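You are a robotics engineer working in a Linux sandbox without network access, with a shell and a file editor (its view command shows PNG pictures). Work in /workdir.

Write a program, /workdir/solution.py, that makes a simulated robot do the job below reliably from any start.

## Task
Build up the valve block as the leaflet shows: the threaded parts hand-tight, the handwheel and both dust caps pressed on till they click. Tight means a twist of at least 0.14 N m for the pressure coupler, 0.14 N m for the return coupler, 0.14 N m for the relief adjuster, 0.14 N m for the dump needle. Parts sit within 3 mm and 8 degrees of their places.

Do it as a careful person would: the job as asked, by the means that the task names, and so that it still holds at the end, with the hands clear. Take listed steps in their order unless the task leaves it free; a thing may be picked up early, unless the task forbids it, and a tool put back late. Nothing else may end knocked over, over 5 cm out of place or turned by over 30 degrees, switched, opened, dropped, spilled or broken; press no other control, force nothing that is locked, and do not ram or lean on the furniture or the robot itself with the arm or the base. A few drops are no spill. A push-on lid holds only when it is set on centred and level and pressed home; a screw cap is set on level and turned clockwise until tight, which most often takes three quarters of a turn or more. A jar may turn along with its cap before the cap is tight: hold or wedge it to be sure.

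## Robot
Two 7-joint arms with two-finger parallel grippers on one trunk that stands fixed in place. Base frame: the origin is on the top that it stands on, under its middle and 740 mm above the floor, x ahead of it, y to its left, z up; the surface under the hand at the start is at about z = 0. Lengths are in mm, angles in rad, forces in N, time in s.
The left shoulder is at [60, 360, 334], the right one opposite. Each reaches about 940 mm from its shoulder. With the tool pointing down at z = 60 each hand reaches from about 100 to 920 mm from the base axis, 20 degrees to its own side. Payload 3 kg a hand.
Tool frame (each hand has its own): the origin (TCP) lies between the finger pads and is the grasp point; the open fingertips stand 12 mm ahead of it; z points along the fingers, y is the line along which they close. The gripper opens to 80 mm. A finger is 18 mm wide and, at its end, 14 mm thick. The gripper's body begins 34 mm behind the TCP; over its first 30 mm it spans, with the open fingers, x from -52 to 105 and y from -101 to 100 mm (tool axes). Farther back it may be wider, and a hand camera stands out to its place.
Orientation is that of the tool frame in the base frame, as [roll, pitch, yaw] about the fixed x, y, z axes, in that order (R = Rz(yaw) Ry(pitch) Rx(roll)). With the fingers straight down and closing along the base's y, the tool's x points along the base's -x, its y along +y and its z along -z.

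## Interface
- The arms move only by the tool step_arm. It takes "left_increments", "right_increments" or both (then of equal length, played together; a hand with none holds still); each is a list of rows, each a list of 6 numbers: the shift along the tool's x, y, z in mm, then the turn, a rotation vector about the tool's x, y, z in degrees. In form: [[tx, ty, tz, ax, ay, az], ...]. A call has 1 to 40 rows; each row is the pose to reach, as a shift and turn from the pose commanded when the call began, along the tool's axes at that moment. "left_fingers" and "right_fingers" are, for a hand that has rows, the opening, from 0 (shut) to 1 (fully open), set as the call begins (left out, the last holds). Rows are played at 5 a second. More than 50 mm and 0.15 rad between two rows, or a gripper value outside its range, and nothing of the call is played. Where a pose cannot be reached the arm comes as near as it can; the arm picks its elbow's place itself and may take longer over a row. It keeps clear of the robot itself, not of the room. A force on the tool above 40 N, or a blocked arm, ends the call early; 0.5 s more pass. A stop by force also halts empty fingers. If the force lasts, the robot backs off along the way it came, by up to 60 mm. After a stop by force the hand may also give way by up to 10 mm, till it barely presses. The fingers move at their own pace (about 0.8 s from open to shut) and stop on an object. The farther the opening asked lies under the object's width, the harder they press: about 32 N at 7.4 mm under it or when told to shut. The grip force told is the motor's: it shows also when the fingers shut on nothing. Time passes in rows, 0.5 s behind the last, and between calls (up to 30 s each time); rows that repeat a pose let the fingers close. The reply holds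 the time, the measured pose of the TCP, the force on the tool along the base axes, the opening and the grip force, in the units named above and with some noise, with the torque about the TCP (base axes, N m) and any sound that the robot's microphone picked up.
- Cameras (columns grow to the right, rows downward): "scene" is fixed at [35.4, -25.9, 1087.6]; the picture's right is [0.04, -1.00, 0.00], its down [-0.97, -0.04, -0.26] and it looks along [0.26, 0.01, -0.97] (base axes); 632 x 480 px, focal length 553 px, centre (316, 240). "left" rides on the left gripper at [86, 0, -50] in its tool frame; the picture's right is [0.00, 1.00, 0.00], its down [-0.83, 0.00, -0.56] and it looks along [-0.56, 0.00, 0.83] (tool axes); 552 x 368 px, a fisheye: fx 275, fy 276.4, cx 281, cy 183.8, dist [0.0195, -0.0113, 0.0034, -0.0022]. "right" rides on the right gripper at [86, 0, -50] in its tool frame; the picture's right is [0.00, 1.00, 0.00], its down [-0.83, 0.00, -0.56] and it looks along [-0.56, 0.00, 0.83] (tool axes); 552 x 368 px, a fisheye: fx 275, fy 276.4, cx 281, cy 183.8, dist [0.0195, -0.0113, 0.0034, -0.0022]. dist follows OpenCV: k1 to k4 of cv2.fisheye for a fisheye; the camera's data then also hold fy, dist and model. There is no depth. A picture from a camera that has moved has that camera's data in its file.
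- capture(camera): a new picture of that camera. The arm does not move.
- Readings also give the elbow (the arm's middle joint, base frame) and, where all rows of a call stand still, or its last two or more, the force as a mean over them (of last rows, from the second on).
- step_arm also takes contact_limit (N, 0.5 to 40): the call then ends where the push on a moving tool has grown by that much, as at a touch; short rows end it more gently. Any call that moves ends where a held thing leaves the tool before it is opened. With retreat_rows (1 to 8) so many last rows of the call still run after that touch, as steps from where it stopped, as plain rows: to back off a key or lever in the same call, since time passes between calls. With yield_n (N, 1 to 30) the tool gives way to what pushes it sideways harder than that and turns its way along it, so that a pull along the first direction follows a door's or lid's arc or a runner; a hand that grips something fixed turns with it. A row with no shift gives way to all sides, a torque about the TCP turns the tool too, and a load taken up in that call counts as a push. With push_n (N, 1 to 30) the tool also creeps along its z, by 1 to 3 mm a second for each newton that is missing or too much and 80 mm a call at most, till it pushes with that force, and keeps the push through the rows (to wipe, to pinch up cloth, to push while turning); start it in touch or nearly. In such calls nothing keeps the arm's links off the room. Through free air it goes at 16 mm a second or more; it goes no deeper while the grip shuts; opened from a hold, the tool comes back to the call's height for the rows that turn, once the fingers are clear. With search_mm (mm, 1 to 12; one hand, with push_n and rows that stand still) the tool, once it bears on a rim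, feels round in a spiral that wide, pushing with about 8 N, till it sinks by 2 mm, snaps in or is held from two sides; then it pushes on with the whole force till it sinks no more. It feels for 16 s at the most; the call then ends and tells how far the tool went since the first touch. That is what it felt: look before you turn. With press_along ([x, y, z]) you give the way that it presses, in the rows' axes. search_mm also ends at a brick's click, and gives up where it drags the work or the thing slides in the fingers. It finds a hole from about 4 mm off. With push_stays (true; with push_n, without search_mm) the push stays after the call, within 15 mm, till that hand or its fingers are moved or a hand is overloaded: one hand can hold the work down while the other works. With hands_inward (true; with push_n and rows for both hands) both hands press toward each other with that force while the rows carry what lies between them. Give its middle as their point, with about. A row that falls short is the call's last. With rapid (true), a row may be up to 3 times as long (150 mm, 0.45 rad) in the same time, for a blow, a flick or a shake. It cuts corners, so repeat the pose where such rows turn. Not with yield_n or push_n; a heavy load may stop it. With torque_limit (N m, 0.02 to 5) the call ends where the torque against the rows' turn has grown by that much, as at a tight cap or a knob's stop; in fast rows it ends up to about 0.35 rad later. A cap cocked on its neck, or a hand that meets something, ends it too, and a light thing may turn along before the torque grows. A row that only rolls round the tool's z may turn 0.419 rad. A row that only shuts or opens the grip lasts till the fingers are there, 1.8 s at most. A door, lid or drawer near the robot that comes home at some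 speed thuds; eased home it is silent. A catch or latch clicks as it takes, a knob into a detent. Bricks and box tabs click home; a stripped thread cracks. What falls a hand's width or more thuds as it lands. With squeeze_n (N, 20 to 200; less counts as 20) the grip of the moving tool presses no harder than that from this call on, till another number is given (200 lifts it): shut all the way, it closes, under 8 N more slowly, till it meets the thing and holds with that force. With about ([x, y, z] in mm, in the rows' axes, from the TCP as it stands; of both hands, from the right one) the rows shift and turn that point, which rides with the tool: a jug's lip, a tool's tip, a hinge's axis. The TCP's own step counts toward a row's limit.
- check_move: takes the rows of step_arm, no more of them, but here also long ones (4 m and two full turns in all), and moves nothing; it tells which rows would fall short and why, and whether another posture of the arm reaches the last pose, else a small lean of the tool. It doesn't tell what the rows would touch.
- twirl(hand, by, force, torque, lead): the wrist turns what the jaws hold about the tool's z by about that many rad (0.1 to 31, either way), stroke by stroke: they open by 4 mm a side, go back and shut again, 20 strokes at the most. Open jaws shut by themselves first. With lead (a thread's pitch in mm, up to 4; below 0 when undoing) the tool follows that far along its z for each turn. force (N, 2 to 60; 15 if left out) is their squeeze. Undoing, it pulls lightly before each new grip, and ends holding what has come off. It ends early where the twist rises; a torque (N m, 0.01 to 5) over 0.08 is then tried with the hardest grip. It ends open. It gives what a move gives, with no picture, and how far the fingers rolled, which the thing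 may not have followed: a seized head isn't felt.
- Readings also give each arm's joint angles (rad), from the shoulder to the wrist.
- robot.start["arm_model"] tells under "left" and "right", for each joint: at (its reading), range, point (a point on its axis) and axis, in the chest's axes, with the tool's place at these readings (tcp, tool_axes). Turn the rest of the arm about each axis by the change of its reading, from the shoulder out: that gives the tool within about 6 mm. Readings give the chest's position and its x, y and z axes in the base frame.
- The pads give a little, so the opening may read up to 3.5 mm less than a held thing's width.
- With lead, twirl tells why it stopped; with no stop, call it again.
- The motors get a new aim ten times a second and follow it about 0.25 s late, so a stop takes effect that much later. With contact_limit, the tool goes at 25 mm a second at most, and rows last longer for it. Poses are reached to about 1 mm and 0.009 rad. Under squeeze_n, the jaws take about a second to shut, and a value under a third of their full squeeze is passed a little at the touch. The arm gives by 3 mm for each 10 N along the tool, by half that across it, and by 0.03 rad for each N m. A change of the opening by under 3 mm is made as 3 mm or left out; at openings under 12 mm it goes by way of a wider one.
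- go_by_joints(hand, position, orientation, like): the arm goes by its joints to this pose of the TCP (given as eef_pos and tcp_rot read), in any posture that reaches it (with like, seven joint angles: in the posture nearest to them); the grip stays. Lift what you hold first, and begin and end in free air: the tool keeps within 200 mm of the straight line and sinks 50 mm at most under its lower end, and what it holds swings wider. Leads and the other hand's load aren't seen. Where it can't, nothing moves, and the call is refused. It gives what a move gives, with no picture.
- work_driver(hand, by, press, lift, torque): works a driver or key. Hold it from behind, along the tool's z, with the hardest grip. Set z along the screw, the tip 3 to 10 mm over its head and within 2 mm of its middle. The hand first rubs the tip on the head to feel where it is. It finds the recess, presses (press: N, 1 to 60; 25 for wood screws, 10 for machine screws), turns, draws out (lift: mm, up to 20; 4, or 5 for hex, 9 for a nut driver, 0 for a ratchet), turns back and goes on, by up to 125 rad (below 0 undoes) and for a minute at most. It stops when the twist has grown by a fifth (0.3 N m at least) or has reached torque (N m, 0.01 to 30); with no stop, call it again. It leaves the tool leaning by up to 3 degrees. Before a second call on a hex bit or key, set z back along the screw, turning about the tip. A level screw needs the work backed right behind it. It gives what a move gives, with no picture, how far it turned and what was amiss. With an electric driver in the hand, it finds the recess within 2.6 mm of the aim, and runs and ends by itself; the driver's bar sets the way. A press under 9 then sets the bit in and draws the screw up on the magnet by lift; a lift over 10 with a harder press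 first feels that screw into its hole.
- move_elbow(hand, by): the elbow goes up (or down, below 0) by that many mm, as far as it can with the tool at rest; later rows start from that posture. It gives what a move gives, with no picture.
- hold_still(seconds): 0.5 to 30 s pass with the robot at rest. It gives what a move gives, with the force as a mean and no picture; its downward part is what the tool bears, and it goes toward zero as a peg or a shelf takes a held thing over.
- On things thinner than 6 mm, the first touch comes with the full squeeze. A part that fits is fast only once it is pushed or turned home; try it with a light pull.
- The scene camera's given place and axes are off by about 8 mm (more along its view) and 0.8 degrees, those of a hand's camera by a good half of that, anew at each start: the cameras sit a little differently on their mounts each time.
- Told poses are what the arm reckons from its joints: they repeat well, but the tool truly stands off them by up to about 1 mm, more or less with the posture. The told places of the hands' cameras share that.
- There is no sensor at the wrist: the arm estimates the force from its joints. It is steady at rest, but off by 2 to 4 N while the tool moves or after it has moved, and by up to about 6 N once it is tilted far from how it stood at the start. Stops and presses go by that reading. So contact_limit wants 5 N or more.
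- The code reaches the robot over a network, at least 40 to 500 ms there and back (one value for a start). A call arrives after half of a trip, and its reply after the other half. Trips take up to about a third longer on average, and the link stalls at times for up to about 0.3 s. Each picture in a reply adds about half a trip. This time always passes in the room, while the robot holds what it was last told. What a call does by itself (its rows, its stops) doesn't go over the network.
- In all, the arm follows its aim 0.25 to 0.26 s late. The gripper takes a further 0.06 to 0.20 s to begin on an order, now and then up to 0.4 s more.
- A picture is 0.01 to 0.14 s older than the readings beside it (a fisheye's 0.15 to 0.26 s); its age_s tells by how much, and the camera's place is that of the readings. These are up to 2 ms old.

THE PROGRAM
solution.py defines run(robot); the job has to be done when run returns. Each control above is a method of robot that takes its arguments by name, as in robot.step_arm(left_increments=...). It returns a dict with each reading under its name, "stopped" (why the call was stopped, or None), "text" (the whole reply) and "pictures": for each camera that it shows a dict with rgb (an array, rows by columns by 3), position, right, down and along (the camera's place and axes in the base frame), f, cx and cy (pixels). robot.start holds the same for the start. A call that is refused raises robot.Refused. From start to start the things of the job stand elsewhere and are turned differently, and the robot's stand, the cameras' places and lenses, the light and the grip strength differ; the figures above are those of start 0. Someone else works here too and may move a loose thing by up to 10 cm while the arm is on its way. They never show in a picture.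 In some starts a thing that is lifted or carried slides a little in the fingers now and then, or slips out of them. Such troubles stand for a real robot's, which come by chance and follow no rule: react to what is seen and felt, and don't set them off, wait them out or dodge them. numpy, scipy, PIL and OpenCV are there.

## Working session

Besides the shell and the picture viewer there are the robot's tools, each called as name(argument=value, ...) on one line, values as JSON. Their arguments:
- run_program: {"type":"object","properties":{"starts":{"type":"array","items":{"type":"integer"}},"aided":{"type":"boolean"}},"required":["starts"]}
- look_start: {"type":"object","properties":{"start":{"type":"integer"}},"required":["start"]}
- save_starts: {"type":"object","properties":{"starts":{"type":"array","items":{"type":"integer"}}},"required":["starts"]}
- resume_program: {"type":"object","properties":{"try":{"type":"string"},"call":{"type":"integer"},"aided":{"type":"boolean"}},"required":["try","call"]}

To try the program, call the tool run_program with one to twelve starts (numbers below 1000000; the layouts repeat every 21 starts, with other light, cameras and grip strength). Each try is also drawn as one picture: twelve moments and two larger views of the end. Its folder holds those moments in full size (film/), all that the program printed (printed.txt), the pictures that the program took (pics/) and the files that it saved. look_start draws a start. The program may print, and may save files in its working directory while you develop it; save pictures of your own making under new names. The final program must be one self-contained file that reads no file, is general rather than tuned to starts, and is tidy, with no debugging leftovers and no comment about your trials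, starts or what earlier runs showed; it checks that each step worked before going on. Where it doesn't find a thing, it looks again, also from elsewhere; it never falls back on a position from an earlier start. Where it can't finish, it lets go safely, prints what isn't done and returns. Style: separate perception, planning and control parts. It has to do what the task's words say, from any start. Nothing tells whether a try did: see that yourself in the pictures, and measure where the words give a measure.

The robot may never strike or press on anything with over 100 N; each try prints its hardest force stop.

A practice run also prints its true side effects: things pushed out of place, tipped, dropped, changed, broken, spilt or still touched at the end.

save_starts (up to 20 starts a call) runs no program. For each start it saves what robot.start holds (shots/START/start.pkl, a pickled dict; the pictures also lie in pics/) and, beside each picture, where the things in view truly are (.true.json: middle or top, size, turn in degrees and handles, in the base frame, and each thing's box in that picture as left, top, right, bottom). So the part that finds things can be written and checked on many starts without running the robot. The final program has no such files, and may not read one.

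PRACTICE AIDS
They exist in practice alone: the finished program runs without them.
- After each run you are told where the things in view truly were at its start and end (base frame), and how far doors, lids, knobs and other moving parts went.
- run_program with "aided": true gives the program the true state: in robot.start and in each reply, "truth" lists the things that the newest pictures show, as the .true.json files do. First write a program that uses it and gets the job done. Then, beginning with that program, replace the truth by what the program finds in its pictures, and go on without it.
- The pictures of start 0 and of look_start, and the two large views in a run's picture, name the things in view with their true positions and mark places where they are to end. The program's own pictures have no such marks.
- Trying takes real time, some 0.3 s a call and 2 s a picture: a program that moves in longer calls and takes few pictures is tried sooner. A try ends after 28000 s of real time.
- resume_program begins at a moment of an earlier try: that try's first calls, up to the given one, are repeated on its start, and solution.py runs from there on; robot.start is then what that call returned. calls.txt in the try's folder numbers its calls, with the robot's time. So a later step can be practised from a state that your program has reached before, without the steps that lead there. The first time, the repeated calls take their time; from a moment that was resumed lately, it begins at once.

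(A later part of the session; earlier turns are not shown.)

View /workdir/v/a.png

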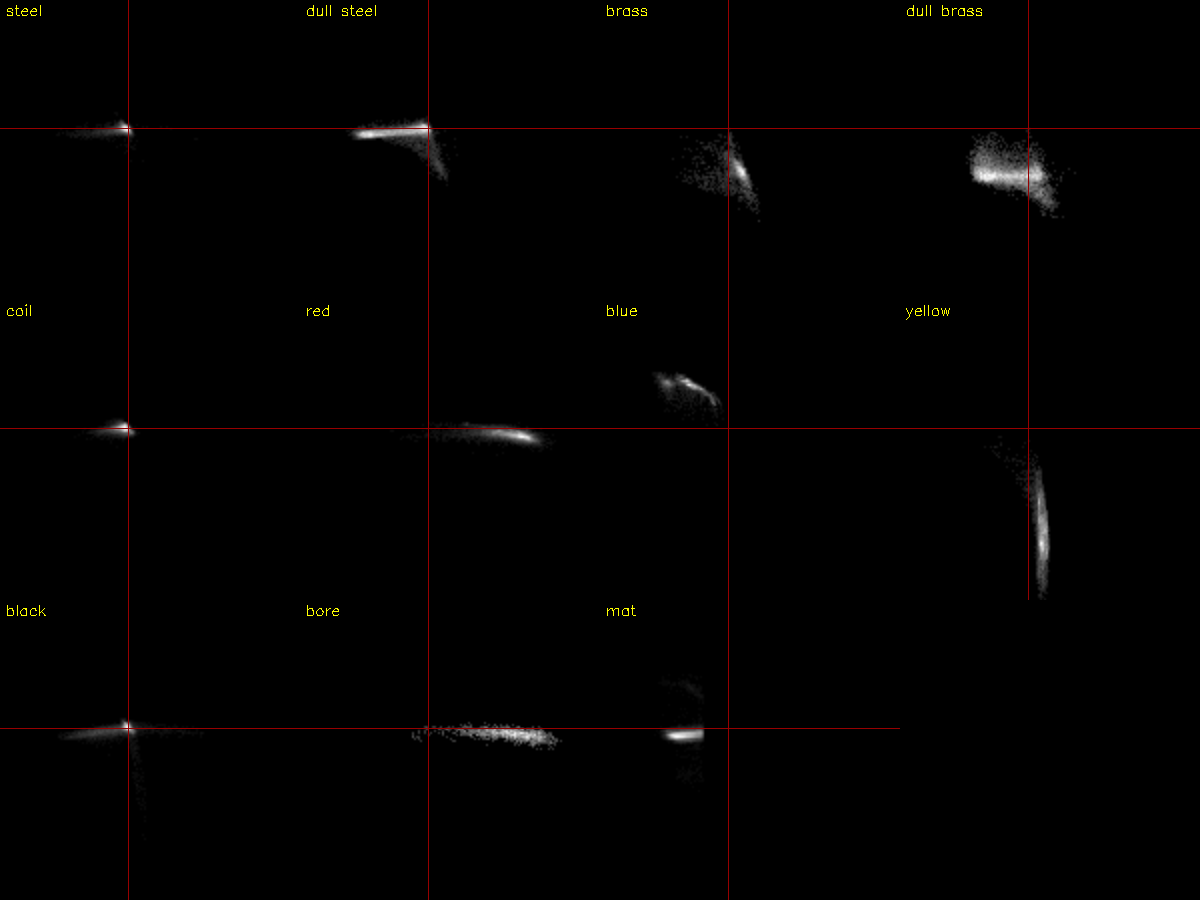

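```bash
cd /workdir; wc -l src/*.py; cat src/00_head.py src/10_parts.py
```

```text
  143 src/00_head.py
  195 src/10_parts.py
  138 src/20_view.py
  111 src/25_scene.py
   49 src/30_match.py
  219 src/40_kin.py
  314 src/45_plan.py
   88 src/50_rig.py
 1257 total
"""Builds up the valve block as its leaflet shows.

Layout of this file: geometry and the catalogue of parts, perception, planning, control, the job.
Lengths are in mm, in the robot's base frame unless a name says otherwise; angles in degrees,
joint angles in rad.
"""
from dataclasses import dataclass, field
from functools import lru_cache

import cv2
import numpy as np
from scipy import ndimage
from scipy.optimize import least_squares
from scipy.sparse.csgraph import dijkstra
from scipy.spatial.transform import Rotation

HANDS = ("left", "right")
UP = np.array([0.0, 0.0, 1.0])
DOWN = np.diag([-1.0, 1.0, -1.0])            # fingers down, hand camera on the robot's side
RANDOM = np.random.default_rng(0)


class Trouble(Exception):
    """A step did not work out; the message says which and how."""


# ======================================================================================
# Geometry
# ======================================================================================

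def turn(axis, degrees):
    """The rotation about x, y or z by this angle, or the rotations by these angles."""
    return Rotation.from_rotvec(np.multiply.outer(np.radians(degrees), np.eye(3)["xyz".index(axis)])).as_matrix()


def unit(v):
    v = np.asarray(v, float)
    return v / np.maximum(np.linalg.norm(v, axis=-1, keepdims=True), 1e-9)


def nearest_rotation(matrix):
    u, _, vt = np.linalg.svd(matrix)
    return u @ vt


def frame_along(axis):
    """A rotation whose third column is this axis, and whose second column is level."""
    side = np.cross(UP, axis)
    side = unit(side) if np.linalg.norm(side) > 1e-4 else np.array([0.0, 1.0, 0.0])
    return np.column_stack([np.cross(side, axis), side, axis])


def angle_between(a, b):
    return float(np.degrees(np.arccos(np.clip(unit(a) @ unit(b), -1, 1))))


@dataclass
class Pose:
    p: np.ndarray
    R: np.ndarray

    def __matmul__(self, other):
        return Pose(self.p + self.R @ other.p, self.R @ other.R)

    def apply(self, points):
        return np.asarray(points, float) @ self.R.T + self.p

    def inverse(self):
        return Pose(-self.R.T @ self.p, self.R.T)

    def shifted(self, by):
        return Pose(self.p + by, self.R)

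    @property
    def z(self):
        return self.R[:, 2]


@dataclass
class Solid:
    """A box with rounded upright edges; with the largest rounding it is a cylinder."""
    pose: Pose
    half: tuple
    rounding: float = 0.0

    def grown(self, by):
        return Solid(self.pose, tuple(half + by for half in self.half), self.rounding + by)


def box(frame, low, high, rounding=0.0):
    low, high = np.array(low, float), np.array(high, float)
    return Solid(Pose(frame.apply((low + high) / 2), frame.R), tuple((high - low) / 2), rounding)


def cylinder(frame, radius, low, high):
    return box(frame, (-radius, -radius, low), (radius, radius, high), radius)


def level(x, y, z=0.0, yaw=0.0):
    return Pose(np.array([x, y, z], float), turn("z", yaw))


def distance_to(solids, points):
    """Signed distance from each point to the nearest of the solids."""
    nearest = np.full(points.shape[:-1], np.inf)
    for solid in solids:
        local = np.abs((points - solid.pose.p) @ solid.pose.R) - solid.half
        x, y, z = local[..., 0] + solid.rounding, local[..., 1] + solid.rounding, local[..., 2]
        flat = np.hypot(np.maximum(x, 0), np.maximum(y, 0)) + np.minimum(np.maximum(x, y), 0) - solid.rounding
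        gap = np.hypot(np.maximum(flat, 0), np.maximum(z, 0)) + np.minimum(np.maximum(flat, z), 0)
        nearest = np.minimum(nearest, gap)
    return nearest


def first_hit(solids, origin, rays):
    """How far each unit ray goes till it meets one of the solids, and which one it meets."""
    depth, which = np.full(rays.shape[:-1], np.inf), np.full(rays.shape[:-1], -1)
    for index, solid in enumerate(solids):
        start, way = (origin - solid.pose.p) @ solid.pose.R, rays @ solid.pose.R + 1e-12
        a, b = (-start - solid.half) / way, (-start + solid.half) / way
        enter, leave = np.minimum(a, b), np.maximum(a, b)
        enter = np.maximum(np.maximum(enter[..., 0], enter[..., 1]), enter[..., 2])
        leave = np.minimum(np.minimum(leave[..., 0], leave[..., 1]), leave[..., 2])
        if solid.rounding == solid.half[0]:
            flat = way[..., 0] ** 2 + way[..., 1] ** 2
            middle = -(way[..., 0] * start[..., 0] + way[..., 1] * start[..., 1]) / flat
            outside = start[..., 0] ** 2 + start[..., 1] ** 2 - solid.rounding ** 2
            chord = np.sqrt(np.maximum(middle ** 2 - outside / flat, 0))
            enter, leave = np.maximum(enter, middle - chord), np.minimum(leave, middle + chord)
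        met = (enter < leave) & (enter > 0) & (enter < depth)
        depth[met], which[met] = enter[met], index
    return depth, which


def in_sight(solids, eye, points, slack=1.5):
    """Which points have none of the solids between them and the eye."""
    towards = points - eye
    return first_hit(solids, eye, unit(towards))[0] > np.linalg.norm(towards, axis=-1) - slack


def grid(*axes):
    """All combinations of the values along each axis, one to a row."""
    return np.stack(np.meshgrid(*axes, indexing="ij"), -1).reshape(-1, len(axes)).astype(float)


# ======================================================================================
# The catalogue: parts, fixtures and the leaflet's steps
# ======================================================================================

@dataclass(frozen=True, eq=False)
class Kind:
    """A sort of part: a stack of round bands from its foot up."""
    name: str
    finish: str
    bands: tuple                             # each as top and radius, and its finish if that differs
    grip: float                              # the height at which the fingers take it best
    spots: tuple = (None, None)              # radius and finish of a disc on its foot, and on its top
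    hexagon: int = -1                        # the band that is six-sided; its radius is to the flats
    lean: float = 0.0                        # when it lies, its top end sinks by this angle
    reversible: bool = False                 # both its ends are alike

    @property
    def height(self):
        return self.bands[-1][0]

    @property
    def radius(self):
        return max(radius for _, _, radius in self.sections())

    def sections(self):
        """Bottom, top and outermost radius of each band."""
        bottoms = [0] + [band[0] for band in self.bands]
        return [(bottom, top, radius / np.cos(np.pi / 6) if index == self.hexagon else radius)
                for index, (bottom, (top, radius, *_)) in enumerate(zip(bottoms, self.bands))]

    def radius_at(self, heights):
        tops, radii = np.array([band[:2] for band in self.bands]).T
        return radii[np.minimum(np.searchsorted(tops, heights), len(tops) - 1)]

    def resting(self, floor_point, yaw, tilt):
        """Its pose when it rests with its middle over this point, tilted so far towards this yaw."""
        R = turn("z", yaw) @ turn("y", tilt)
        ends = np.array([section[:2] for section in self.sections()]) - self.height / 2
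        depth = (np.array([[band[1]] for band in self.bands]) * np.hypot(*R[:2, 2]) - ends * R[2, 2]).max()
        return Pose(floor_point + depth * UP - R[:, 2] * self.height / 2, R)


CHECK_POPPET = Kind("check poppet", "steel", ((2, 5), (12, 7), (42, 3.5)), 36, lean=7)
RELIEF_POPPET = Kind("relief poppet", "brass", ((2, 6), (12, 8.5), (42, 4.5)), 36, lean=8)
CHECK_SPRING = Kind("check spring", "coil", ((32, 6.8),), 26, spots=((4.3, "coil"),) * 2, reversible=True)
RELIEF_SPRING = Kind("relief spring", "red", ((32, 8.3),), 26, spots=((5.3, "bore"),) * 2, reversible=True)
PRESSURE_COUPLER = Kind("pressure coupler", "brass", ((9, 10), (24, 13.5), (32, 12), (56, 15), (66, 12, "steel")), 46,
                        spots=((7.5, "bore"), (8.5, "black")), hexagon=1)
RETURN_COUPLER = Kind("return coupler", "steel", ((9, 10), (24, 13.5), (37, 12), (56, 9)), 39,
                      spots=((7.5, "bore"), (4.8, "black")), hexagon=1, lean=7)
ADJUSTER = Kind("relief adjuster", "black", ((9, 11.5), (38, 16)), 34, spots=(None, (7.5, "red")))
NEEDLE = Kind("dump needle", "steel", ((7, 2.5), (17, 9), (32, 12), (44, 8), (56, 5)), 35, hexagon=2)
WHEEL = Kind("dump handwheel", "yellow", ((17, 20),), 15, spots=((5.3, "bore"), (6.8, "black")))
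RED_CAP = Kind("pressure dust cap", "red", ((18, 15.2),), 15, spots=((12.3, "red"), None))
BLUE_CAP = Kind("return dust cap", "blue", ((19, 12.5), (23, 13.3)), 17, spots=((9.5, "blue"), None))

PORTS = {"P": (28, 36, 10.4), "T": (28, -36, 10.4), "RELIEF": (-28, 36, 12), "DUMP": (-28, -36, 9.6)}


@dataclass(frozen=True)
class Step:
    """A part to be fitted: its foot is brought down to `entry`, and ends at the height `home`."""
    kind: Kind
    port: str
    fastening: str
    entry: float
    home: float

    def __str__(self):
        return f"{self.kind.name} at {self.port}"


STEPS = (
    Step(CHECK_POPPET, "P", "none", 38, 30), Step(CHECK_POPPET, "T", "none", 38, 30),
    Step(RELIEF_POPPET, "RELIEF", "none", 38, 30),
    Step(CHECK_SPRING, "P", "none", 48, 42), Step(CHECK_SPRING, "T", "none", 48, 42),
    Step(RELIEF_SPRING, "RELIEF", "none", 48, 42),
    Step(PRESSURE_COUPLER, "P", "screw", 56, 50.5), Step(RETURN_COUPLER, "T", "screw", 56, 50.5),
    Step(ADJUSTER, "RELIEF", "screw", 56, 51), Step(NEEDLE, "DUMP", "screw", 47, 42),
    Step(WHEEL, "DUMP", "press", 88, 86),
    Step(RED_CAP, "P", "press", 106, 104), Step(BLUE_CAP, "T", "press", 90, 88),
)
KINDS = tuple(dict.fromkeys(step.kind for step in STEPS))
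TIGHT = 0.25                                 # N m; safely over the 0.14 that the leaflet asks for
THREAD_PITCH = 1.5


@dataclass(frozen=True, eq=False)
class Fixture:
    """A box that stands on the bench, with holes (x, y, radius) in its top."""
    name: str
    size: tuple                              # half its length, half its width, its height
    corner: float
    aside: float                             # how far to the left of the block its place is
    holes: tuple


BLOCK = Fixture("valve block", (57.5, 72.5, 60), 6, 0, tuple(PORTS.values()))
POPPET_BOARD = Fixture("poppet board", (55, 85, 20), 10, 235,
                       tuple((x, y, r) for x in (28, -28) for y, r in ((55, 7.7), (0, 7.7), (-55, 9.2))))
COUPLER_BOARD = Fixture("coupler board", (62, 75, 24), 10, -235,
                        ((32, 38, 10.7), (32, -38, 10.7), (-32, 38, 12.2), (-32, -38, 9.7)))
FIXTURES = (BLOCK, POPPET_BOARD, COUPLER_BOARD)
LEAFLET_WIDTH, LEAFLET_HEIGHT, LEAFLET_LEAN = 420, 297, 27
WORK_AREA = ((-20, 620), (-740, 740))        # the part of the bench that the hands can serve
LOOSE_HEIGHT = 78                            # no loose part stands taller than this


@dataclass(eq=False)
class Item:
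    """A part as it was seen: the pose of its foot, with z along the part."""
    kind: Kind
    pose: Pose
    match: float = 1.0

    @property
    def centre(self):
        return self.pose.apply((0, 0, self.kind.height / 2))

    @property
    def tilt(self):
        return angle_between(self.pose.z, UP)

    def reversed(self):
        return Item(self.kind, self.pose @ Pose(self.kind.height * UP, turn("y", 180)), self.match)

    def solids(self):
        return [cylinder(self.pose, radius, bottom, top) for bottom, top, radius in self.kind.sections()]

    def hull(self):
        return cylinder(self.pose, self.kind.radius, 0, self.kind.height)


@dataclass
class Bench:
    """What is known of the things on the bench."""
    block: Pose = None
    leaflet: Pose = None                     # the middle of its lower edge, x pointing behind it
    loose: list = field(default_factory=list)
    fitted: list = field(default_factory=list)

    def place(self, fixture):
        return self.block @ level(0, fixture.aside)

    def seat(self, step, height):
        return self.block @ level(*PORTS[step.port][:2], height)

    def mouth(self, step):
        """The height of the topmost thing at a step's port."""
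        port = self.seat(step, 0).p[:2]
        return max([BLOCK.size[2]] + [item.pose.p[2] + item.kind.height for item in self.fitted
                                      if np.linalg.norm(item.pose.p[:2] - port) < 10])

    def bodies(self):
        """The block, the boards and the block's base plate."""
        solids = [box(self.place(f), (-f.size[0], -f.size[1], 0), f.size, f.corner) for f in FIXTURES]
        return solids + [box(self.block, (-72.5, -112.5, 0), (72.5, 112.5, 10))]

    def hardware(self):
        """The clamps and bolts that hold the block."""
        block = self.block
        return ([box(block, (-12.5, -95, 10), (12.5, 95, 27))]
                + [cylinder(block @ level(0, y), 6, 10, 33) for y in (-83.5, 83.5)]
                + [cylinder(block @ level(x, y), 7, 10, 16) for x, y in grid((-63.5, 63.5), (-103.5, 103.5))])

    def stand(self, margin=0.0):
        """The leaflet and its stand."""
        face, side = Pose(self.leaflet.p, self.leaflet.R @ turn("y", LEAFLET_LEAN)), LEAFLET_WIDTH / 2 + margin
        return [box(face, (-margin, -side, -20), (60, side, LEAFLET_HEIGHT + margin)),
                box(self.leaflet, (60, -side, 0), (195 + margin, side, 120))]

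    def furniture(self):
        """The sign on its post at the bench's far corner, and the things on the next bench."""
        return [box(self.block, (410, -900, 0), (900, -190, 720)), box(self.block, (-400, -2000, 0), (500, -950, 320))]

    def things(self, without=None):
        """All that is known to stand on the bench, as it hides things from a camera."""
        return (self.bodies() + self.hardware() + (self.stand() if self.leaflet else [])
                + [solid for item in self.loose + self.fitted if item is not without for solid in item.solids()])

    def obstacles(self, without=None):
        if self.leaflet is None:
            return [box(level(0, 0), (-500, -1500, 0), (1500, 1500, LEAFLET_HEIGHT)),
                    box(level(0, 0), (650, -1500, 0), (1500, 100, 720))]
        return (self.bodies() + self.hardware() + self.stand(6) + self.furniture()
                + [item.hull() for item in self.loose if item is not without]
                + [solid for item in self.fitted if item is not without for solid in item.solids()
                   if solid.pose.p[2] + solid.half[2] > BLOCK.size[2]])

    def floor(self, points):
        """The height of what a part would stand on at these places."""
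        above = np.c_[points[:, :2], np.full(len(points), 100.0)]
        return 100 - np.minimum(first_hit(self.bodies(), above, np.tile(-UP, (len(points), 1)))[0], 100)
```

```bash
cd /workdir; cat src/20_view.py src/25_scene.py src/30_match.py
```

```text
# ======================================================================================
# Perception: pictures, and fitting outlines to their edges
# ======================================================================================

def sample(image, pixels):
    """The image's values at these places, which may lie between pixels; zero outside."""
    flat = np.ascontiguousarray(pixels, np.float32).reshape(1, -1, 2)
    pieces = [cv2.remap(image, flat[:, i:i + 30000], None, cv2.INTER_LINEAR)[0] for i in range(0, flat.shape[1], 30000)]
    return np.concatenate(pieces or [image[0, :0]]).reshape(pixels.shape[:-1] + image.shape[2:]).astype(np.float32)


class View:
    """A picture of a hand's fisheye camera, with the pose of that camera."""

    def __init__(self, hand, picture, tool, mount, opening):
        self.hand, self.tool, self.camera = hand, tool, tool @ mount
        self.focal, self.centre = np.array([picture["f"], picture["fy"]]), np.array([picture["cx"], picture["cy"]])
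        self.fisheye = list(picture["dist"])[::-1] + [1]
        self.fine = cv2.GaussianBlur(np.asarray(picture["rgb"], np.uint16) * 256, (0, 0), 0.7)
        self.grain = max(float(np.median(np.linalg.norm(np.diff(self.rgb[::4], axis=1), axis=-1))), 0.8)
        self.open = self._open_part(opening)

    @property
    def rgb(self):
        return self.fine.astype(np.float32) / 256

    def colours(self, pixels):
        return sample(self.fine, pixels) / 256

    def lens(self, points):
        """Pixels of points that are given in the camera's own frame."""
        aside = np.maximum(np.hypot(points[..., 0], points[..., 1]), 1e-9)
        angle = np.arctan2(aside, points[..., 2])
        bent = angle * np.polyval(self.fisheye, np.minimum(angle, 1.3) ** 2)
        return points[..., :2] * (bent / aside)[..., None] * self.focal + self.centre

    def project(self, points):
        return self.lens((points - self.camera.p) @ self.camera.R)

    def rays(self, pixels):
        flat = (pixels - self.centre) / self.focal
        angle = bent = np.maximum(np.linalg.norm(flat, axis=-1, keepdims=True), 1e-9)
        for _ in range(3):
            angle = bent / np.polyval(self.fisheye, np.minimum(angle, 1.3) ** 2)
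        return np.concatenate([flat * np.sin(angle) / bent, np.cos(angle)], -1) @ self.camera.R.T

    def _open_part(self, opening):
        """Marks the pixels that lie within the lens's circle and show nothing of the hand."""
        rows, columns = np.indices(self.fine.shape[:2])
        mask = (np.hypot(columns - self.centre[0], rows - self.centre[1]) < 1.02 * self.focal[0]).astype(np.uint8)
        mask[-28:] = 0
        spheres = gripper_spheres(opening)[len(HAND_SPHERES):]
        centres = self.tool.apply(spheres[:, :3])
        sizes = self.focal[0] * np.arcsin((spheres[:, 3] + 4) / np.linalg.norm(centres - self.camera.p, axis=1))
        for pixel, size in zip(self.project(centres), sizes):
            cv2.circle(mask, (int(pixel[0]), int(pixel[1])), int(size), 0, -1)
        return cv2.erode(mask, np.ones((5, 5)), borderValue=0)

    def sees(self, points, solids=()):
        """Which points lie in the open part of the picture with none of the solids before them."""
        return in_sight(solids, self.camera.p, points) & (sample(self.open, self.project(points)) > 0.5)

    def edges_near(self, pixels, normals, reach):
        """For each pixel the offset along its normal to the best edge, and a weight for it."""
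        offsets = np.arange(-reach - 2, reach + 2.01, 0.5)
        line_of = pixels[:, None] + offsets[:, None] * normals[:, None]
        before, after = (self.colours(line_of + side * normals[:, None, ::-1] * (1, -1)) for side in (-1, 1))
        profile, offsets = before + after, offsets[2:-2]
        across, along = (profile[:, 2:] - profile[:, :-2]) / 2, (after - before)[:, 1:-1] / 2
        strength = np.maximum(np.linalg.norm(across, axis=-1) - np.linalg.norm(along, axis=-1), 0) / self.grain
        before, here, after = strength[:, :-2], strength[:, 1:-1], strength[:, 2:]
        merit = np.sqrt(here) * ((here >= before) & (here > after)) * np.exp(-0.5 * (offsets / reach) ** 2)
        best = (np.arange(len(pixels)), merit.argmax(1))
        shift = 0.25 * (after - before)[best] / np.maximum((2 * here - before - after)[best], 1e-6)
        return offsets[best[1]] + np.clip(shift, -0.25, 0.25), np.clip((merit[best] ** 2 - 1.2) / 4, 0, 1)


def ring(radius, z, x=0.0, y=0.0, step=2.5):
    """An outline is an array of points, each with its tangent. This one is a level circle."""
    angles = np.linspace(0, 2 * np.pi, max(8, int(2 * np.pi * radius / step)), endpoint=False)
    c, s, zero = np.cos(angles), np.sin(angles), np.zeros_like(angles)
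    return np.c_[x + radius * c, y + radius * s, zero + z, -s, c, zero]


def line(start, end, step=5.0):
    way = np.subtract(end, start)
    count = max(1, round(np.linalg.norm(way) / step))
    return np.c_[start + way * (np.arange(count)[:, None] + 0.5) / count, np.tile(unit(way), (count, 1))]


def rectangle(half_x, half_y, z, corner):
    """The straight sides of a level rectangle whose corners are cut."""
    return np.vstack([line((s * half_x, corner - half_y, z), (s * half_x, half_y - corner, z)) for s in (1, -1)]
                     + [line((corner - half_x, s * half_y, z), (half_x - corner, s * half_y, z)) for s in (1, -1)])


def trace(view, pose, outline):
    """Pixels and normals of an outline that stands at this pose in the camera's frame."""
    pixels = view.lens(pose.apply(outline[:, :3]))
    along = unit(view.lens(pose.apply(outline[:, :3] + 0.2 * outline[:, 3:])) - pixels)
    return pixels, along[:, ::-1] * (1, -1)


def align(views, outlines, place, guess, leeway, reaches):
    """Fit figures so that outlines fall on the edges of their views, one outline for each view.

    place(figures) gives the outlines' poses in their cameras' frames, outlines(poses) what can be seen
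    of them there. Returns the figures, and for each view the share of its outline that found an edge.
    """
    figures, leeway = np.array(guess, float), np.asarray(leeway, float)
    for reach in reaches:
        poses, pulls = place(figures), []
        for view, pose, outline in zip(views, poses, outlines(poses)):
            pixels, normals = trace(view, pose, outline)
            offsets, weights = view.edges_near(pixels, normals, reach)
            pulls.append((outline[:, :3], normals, pixels + normals * offsets[:, None], weights))

        def misses(trial):
            return np.concatenate([((view.lens(pose.apply(points)) - targets) * normals).sum(1)
                                   for view, pose, (points, normals, targets, _) in zip(views, place(trial), pulls)])

        miss, weights = misses(figures), np.concatenate([pull[3] for pull in pulls])
        slope = np.array([(misses(figures + 0.05 * step) - miss) / 0.05 for step in np.eye(len(figures))]).T
        change = np.zeros(len(figures))
        for _ in range(4):
            trust = weights / (1 + ((miss + slope @ change) / (0.35 * reach)) ** 2)
            change = -np.linalg.solve(slope.T * trust @ slope + np.diag(leeway ** -2.0),
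                                      slope.T * trust @ miss + (figures - guess) * leeway ** -2.0)
        figures = figures + change
    found = np.split(weights * (np.abs(miss + slope @ change) < 1), np.cumsum([len(pull[3]) for pull in pulls])[:-1])
    return figures, np.array([share.mean() if len(share) else 0.0 for share in found])


def nudged(figures):
    """A small motion, from three shifts and a rotation vector in degrees."""
    return Pose(np.array(figures[:3], float), cv2.Rodrigues(np.radians(np.array(figures[3:6], float)))[0])


# ======================================================================================
# Perception: the block, the boards, the leaflet and the cameras' own seats
# ======================================================================================

def fixture_outline(fixture):
    half_x, half_y, height = fixture.size
    return np.vstack([rectangle(half_x, half_y, height, fixture.corner)]
                     + [ring(radius, height, x, y) for x, y, radius in fixture.holes])


def fixture_matches(views, fixture, yaw, xs, ys):
    """For each place of a grid, how well a bright top with the fixture's dark holes is seen there."""
    cell = xs[1] - xs[0]
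    span = [cell * np.arange(-((half + 12) // cell), (half + 12) // cell + 1) for half in fixture.size[:2]]
    points = (grid(*span, (0,)) @ turn("z", yaw)).reshape(len(span[0]), len(span[1]), 3)
    body = box(level(0, 0), -np.array(fixture.size), fixture.size, fixture.corner)
    holes = [cylinder(level(x, y), radius, -50, 50) for x, y, radius in fixture.holes]
    pattern = np.clip(0.5 - np.maximum(distance_to([body], points), -distance_to(holes, points)) / 4, 0, 1)
    xs, ys = (np.arange(along[0] + more[0], along[-1] + more[-1] + 1, cell) for along, more in zip((xs, ys), span))
    plane, matches = grid(xs, ys, fixture.size[2:]).reshape(len(xs), len(ys), 3), []
    for view in views:
        pixels = view.project(plane)
        match = cv2.matchTemplate(view.colours(pixels)[..., 0], pattern.astype(np.float32), cv2.TM_CCOEFF_NORMED)
        shown = cv2.matchTemplate(sample(view.open, pixels), np.ones(pattern.shape, np.float32), cv2.TM_CCORR)
        matches.append(ndimage.maximum_filter(match * (shown > 0.8 * pattern.size), 5) + 0.2 * match)
    return np.sort(matches, 0)[-2:].transpose(1, 2, 0) @ (0.3, 0.7)


def find_block(views, cell=3):
    """Where the block stands with a board to each side of it, or None."""
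    xs, ys = np.arange(120, 480, cell), np.arange(-420, 420, cell)
    best, best_match = None, 0.5
    for yaw in (0, -5, 5):
        shifts = [turn("z", yaw) @ (0, fixture.aside, 0) for fixture in FIXTURES]
        match = np.mean([fixture_matches(views, fixture, yaw, xs + shift[0], ys + shift[1])
                         for fixture, shift in zip(FIXTURES, shifts)], 0)
        if match.max() > best_match:
            best, best_match = level(*grid(xs, ys)[match.argmax()], 0, yaw), match.max()
    return best


def seen_outline(view, bench, fixtures=FIXTURES):
    """The fixtures' edges, in the block's frame, that a view shows."""
    outline = np.vstack([fixture_outline(fixture) + (0, fixture.aside, 0, 0, 0, 0) for fixture in fixtures])
    return outline[view.sees(bench.block.apply(outline[:, :3]) + UP, bench.things())]


def calibrate(views, bench, mounts):
    """Correct the block's place and the cameras' mounts, so that the fixtures' edges fit all views.

    Returns the typical share of the edges that were found.
    """
    outlines = [seen_outline(view, bench) for view in views]

    def unpack(figures):
        return (bench.block @ level(*figures[:2], 0, figures[2]),
                {hand: mounts[hand] @ nudged(part) for hand, part in zip(HANDS, figures[3:].reshape(2, 6))})

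    def place(figures):
        block, trial = unpack(figures)
        return [(view.tool @ trial[view.hand]).inverse() @ block for view in views]

    leeway = [8, 8, 3] + [5, 5, 6, 0.6, 0.6, 0.6] * 2
    figures, shares = align(views, lambda poses: outlines, place, np.zeros(15), leeway, (14, 10, 7, 5, 3, 2, 1.5, 1.5))
    bench.block, corrected = unpack(figures)
    mounts.update(corrected)
    for view in views:
        view.camera = view.tool @ mounts[view.hand]
    return float(np.median(shares))


def leaflet_outline(inset):
    """The edges of the leaflet's face, drawn in by so much."""
    side, top = LEAFLET_WIDTH / 2 - inset, LEAFLET_HEIGHT - inset
    corners = np.array([(0, -side, inset), (0, side, inset), (0, side, top), (0, -side, top)]) @ turn("y", LEAFLET_LEAN).T
    return np.vstack([line(a, b, 20) for a, b in zip(corners, np.roll(corners, -1, 0))])


def find_leaflet(views, block):
    """Where the leaflet's white face stands out from what lies round it, or None."""
    inner, outer = leaflet_outline(14)[:, :3], leaflet_outline(-16)[:, :3]
    outer[outer[:, 2] < 0] = outer[outer[:, 2] < 0] * (0, 1, 0) + (-18, 0, 0)
    places = grid(range(80, 330, 12), range(-330, 331, 15), (0,)) + block.p
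    best, best_contrast = None, 0.25
    whites = [np.percentile(view.rgb[::4, ::4, 0], 95) for view in views]
    for yaw in range(-35, 36, 5):
        means = []
        for points in (inner, outer):
            total, count = np.zeros(len(places)), np.full(len(places), 10.0)
            for view, white in zip(views, whites):
                pixels = view.project(places[:, None] + points @ turn("z", yaw).T)
                seen, brightness = sample(view.open, pixels), np.minimum(view.colours(pixels)[..., 0] / white, 1)
                total, count = total + (seen * brightness).sum(1), count + seen.sum(1)
            means.append((total + 5) / count)
        contrast = means[0] - means[1]
        if contrast.max() > best_contrast:
            best, best_contrast = level(*places[contrast.argmax()], yaw), contrast.max()
    return best and fit_leaflet(views, best, (9, 6, 4, 3))


def fit_leaflet(views, guess, reaches):
    outline = leaflet_outline(0)

    def place(figures):
        return [view.camera.inverse() @ guess @ level(*figures[:2], 0, figures[2]) for view in views]

    seen = [outline[view.sees(guess.apply(outline[:, :3]))] for view in views]
    x, y, yaw = align(views, lambda poses: seen, place, np.zeros(3), (12, 12, 4), reaches)[0]
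    return guess @ level(x, y, 0, yaw)


# ======================================================================================
# Perception: the parts
# ======================================================================================

MATERIALS = ("steel", "dull steel", "brass", "dull brass", "coil", "red", "blue", "yellow", "black", "bore")
METALS = (MATERIALS.index("steel"), MATERIALS.index("brass"))     # dull where they mirror the bench


def tints(rgb):
    """Log ratios of red and of blue to green, and the log brightness."""
    red, green, blue = np.moveaxis(np.log(rgb + 14), -1, 0)
    return np.stack([red - green, blue - green, (red + green + blue) / 3], -1)


@lru_cache(maxsize=3000)
def sketch(kind, polar, distance):
    """What shows of a part, in its own frame, from a place at this angle to its axis, over its x.

    Returns points on its surface with their normals, materials and areas, and its edges with their lengths.
    """
    solids = [cylinder(level(0, 0), band[1] * (1.05 if index == kind.hexagon else 1), section[0], section[1])
              for index, (band, section) in enumerate(zip(kind.bands, kind.sections()))]
    side, middle = turn("y", polar), kind.height / 2 * UP
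    eye, step = middle + distance * side[:, 2], np.sqrt(kind.radius * (kind.height + kind.radius) / 110)
    span = np.arange(-40, 40, step) + 40 % step + step / 2
    rays = unit(middle + grid(span, span, (0,)) @ side.T - eye)
    depth, band = first_hit(solids, eye, rays)
    points, band = (eye + rays * np.minimum(depth, 1e4)[:, None])[band >= 0], band[band >= 0]
    radius = np.hypot(points[:, 0], points[:, 1])
    flat = radius < np.array([solid.rounding for solid in solids])[band] - 0.01
    normals = np.where(flat[:, None], UP * np.sign(eye[2] - points[:, 2:]), unit(points * (1, 1, 0)))
    materials = np.array([MATERIALS.index((*entry, kind.finish)[2]) for entry in kind.bands])[band]
    edges = []
    for end, spot in zip((0, kind.height), kind.spots):
        if spot:
            materials[flat & (radius < spot[0]) & (np.abs(points[:, 2] - end) < 0.1)] = MATERIALS.index(spot[1])
            edges.append(ring(spot[0], end, step=step))
    for solid in solids:
        low, high = solid.pose.p[2] + np.array([-1, 1]) * solid.half[2]
        edges += [ring(solid.rounding, z, step=step) for z in (low, high)]
        if eye[0] > solid.rounding * 1.5:
            x = solid.rounding ** 2 / eye[0]
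            edges += [line((x, y, low), (x, y, high), step) for y in np.sqrt(solid.rounding ** 2 - x * x) * np.array([-1, 1])]
    edges = np.vstack(edges)
    edges = edges[in_sight([solid.grown(-0.15) for solid in solids], eye, edges[:, :3], 0)]
    lengths = step * np.linalg.norm(np.cross(edges[:, 3:], unit(eye - edges[:, :3])), axis=1)
    return np.c_[points, normals], materials, step ** 2, edges, lengths
```

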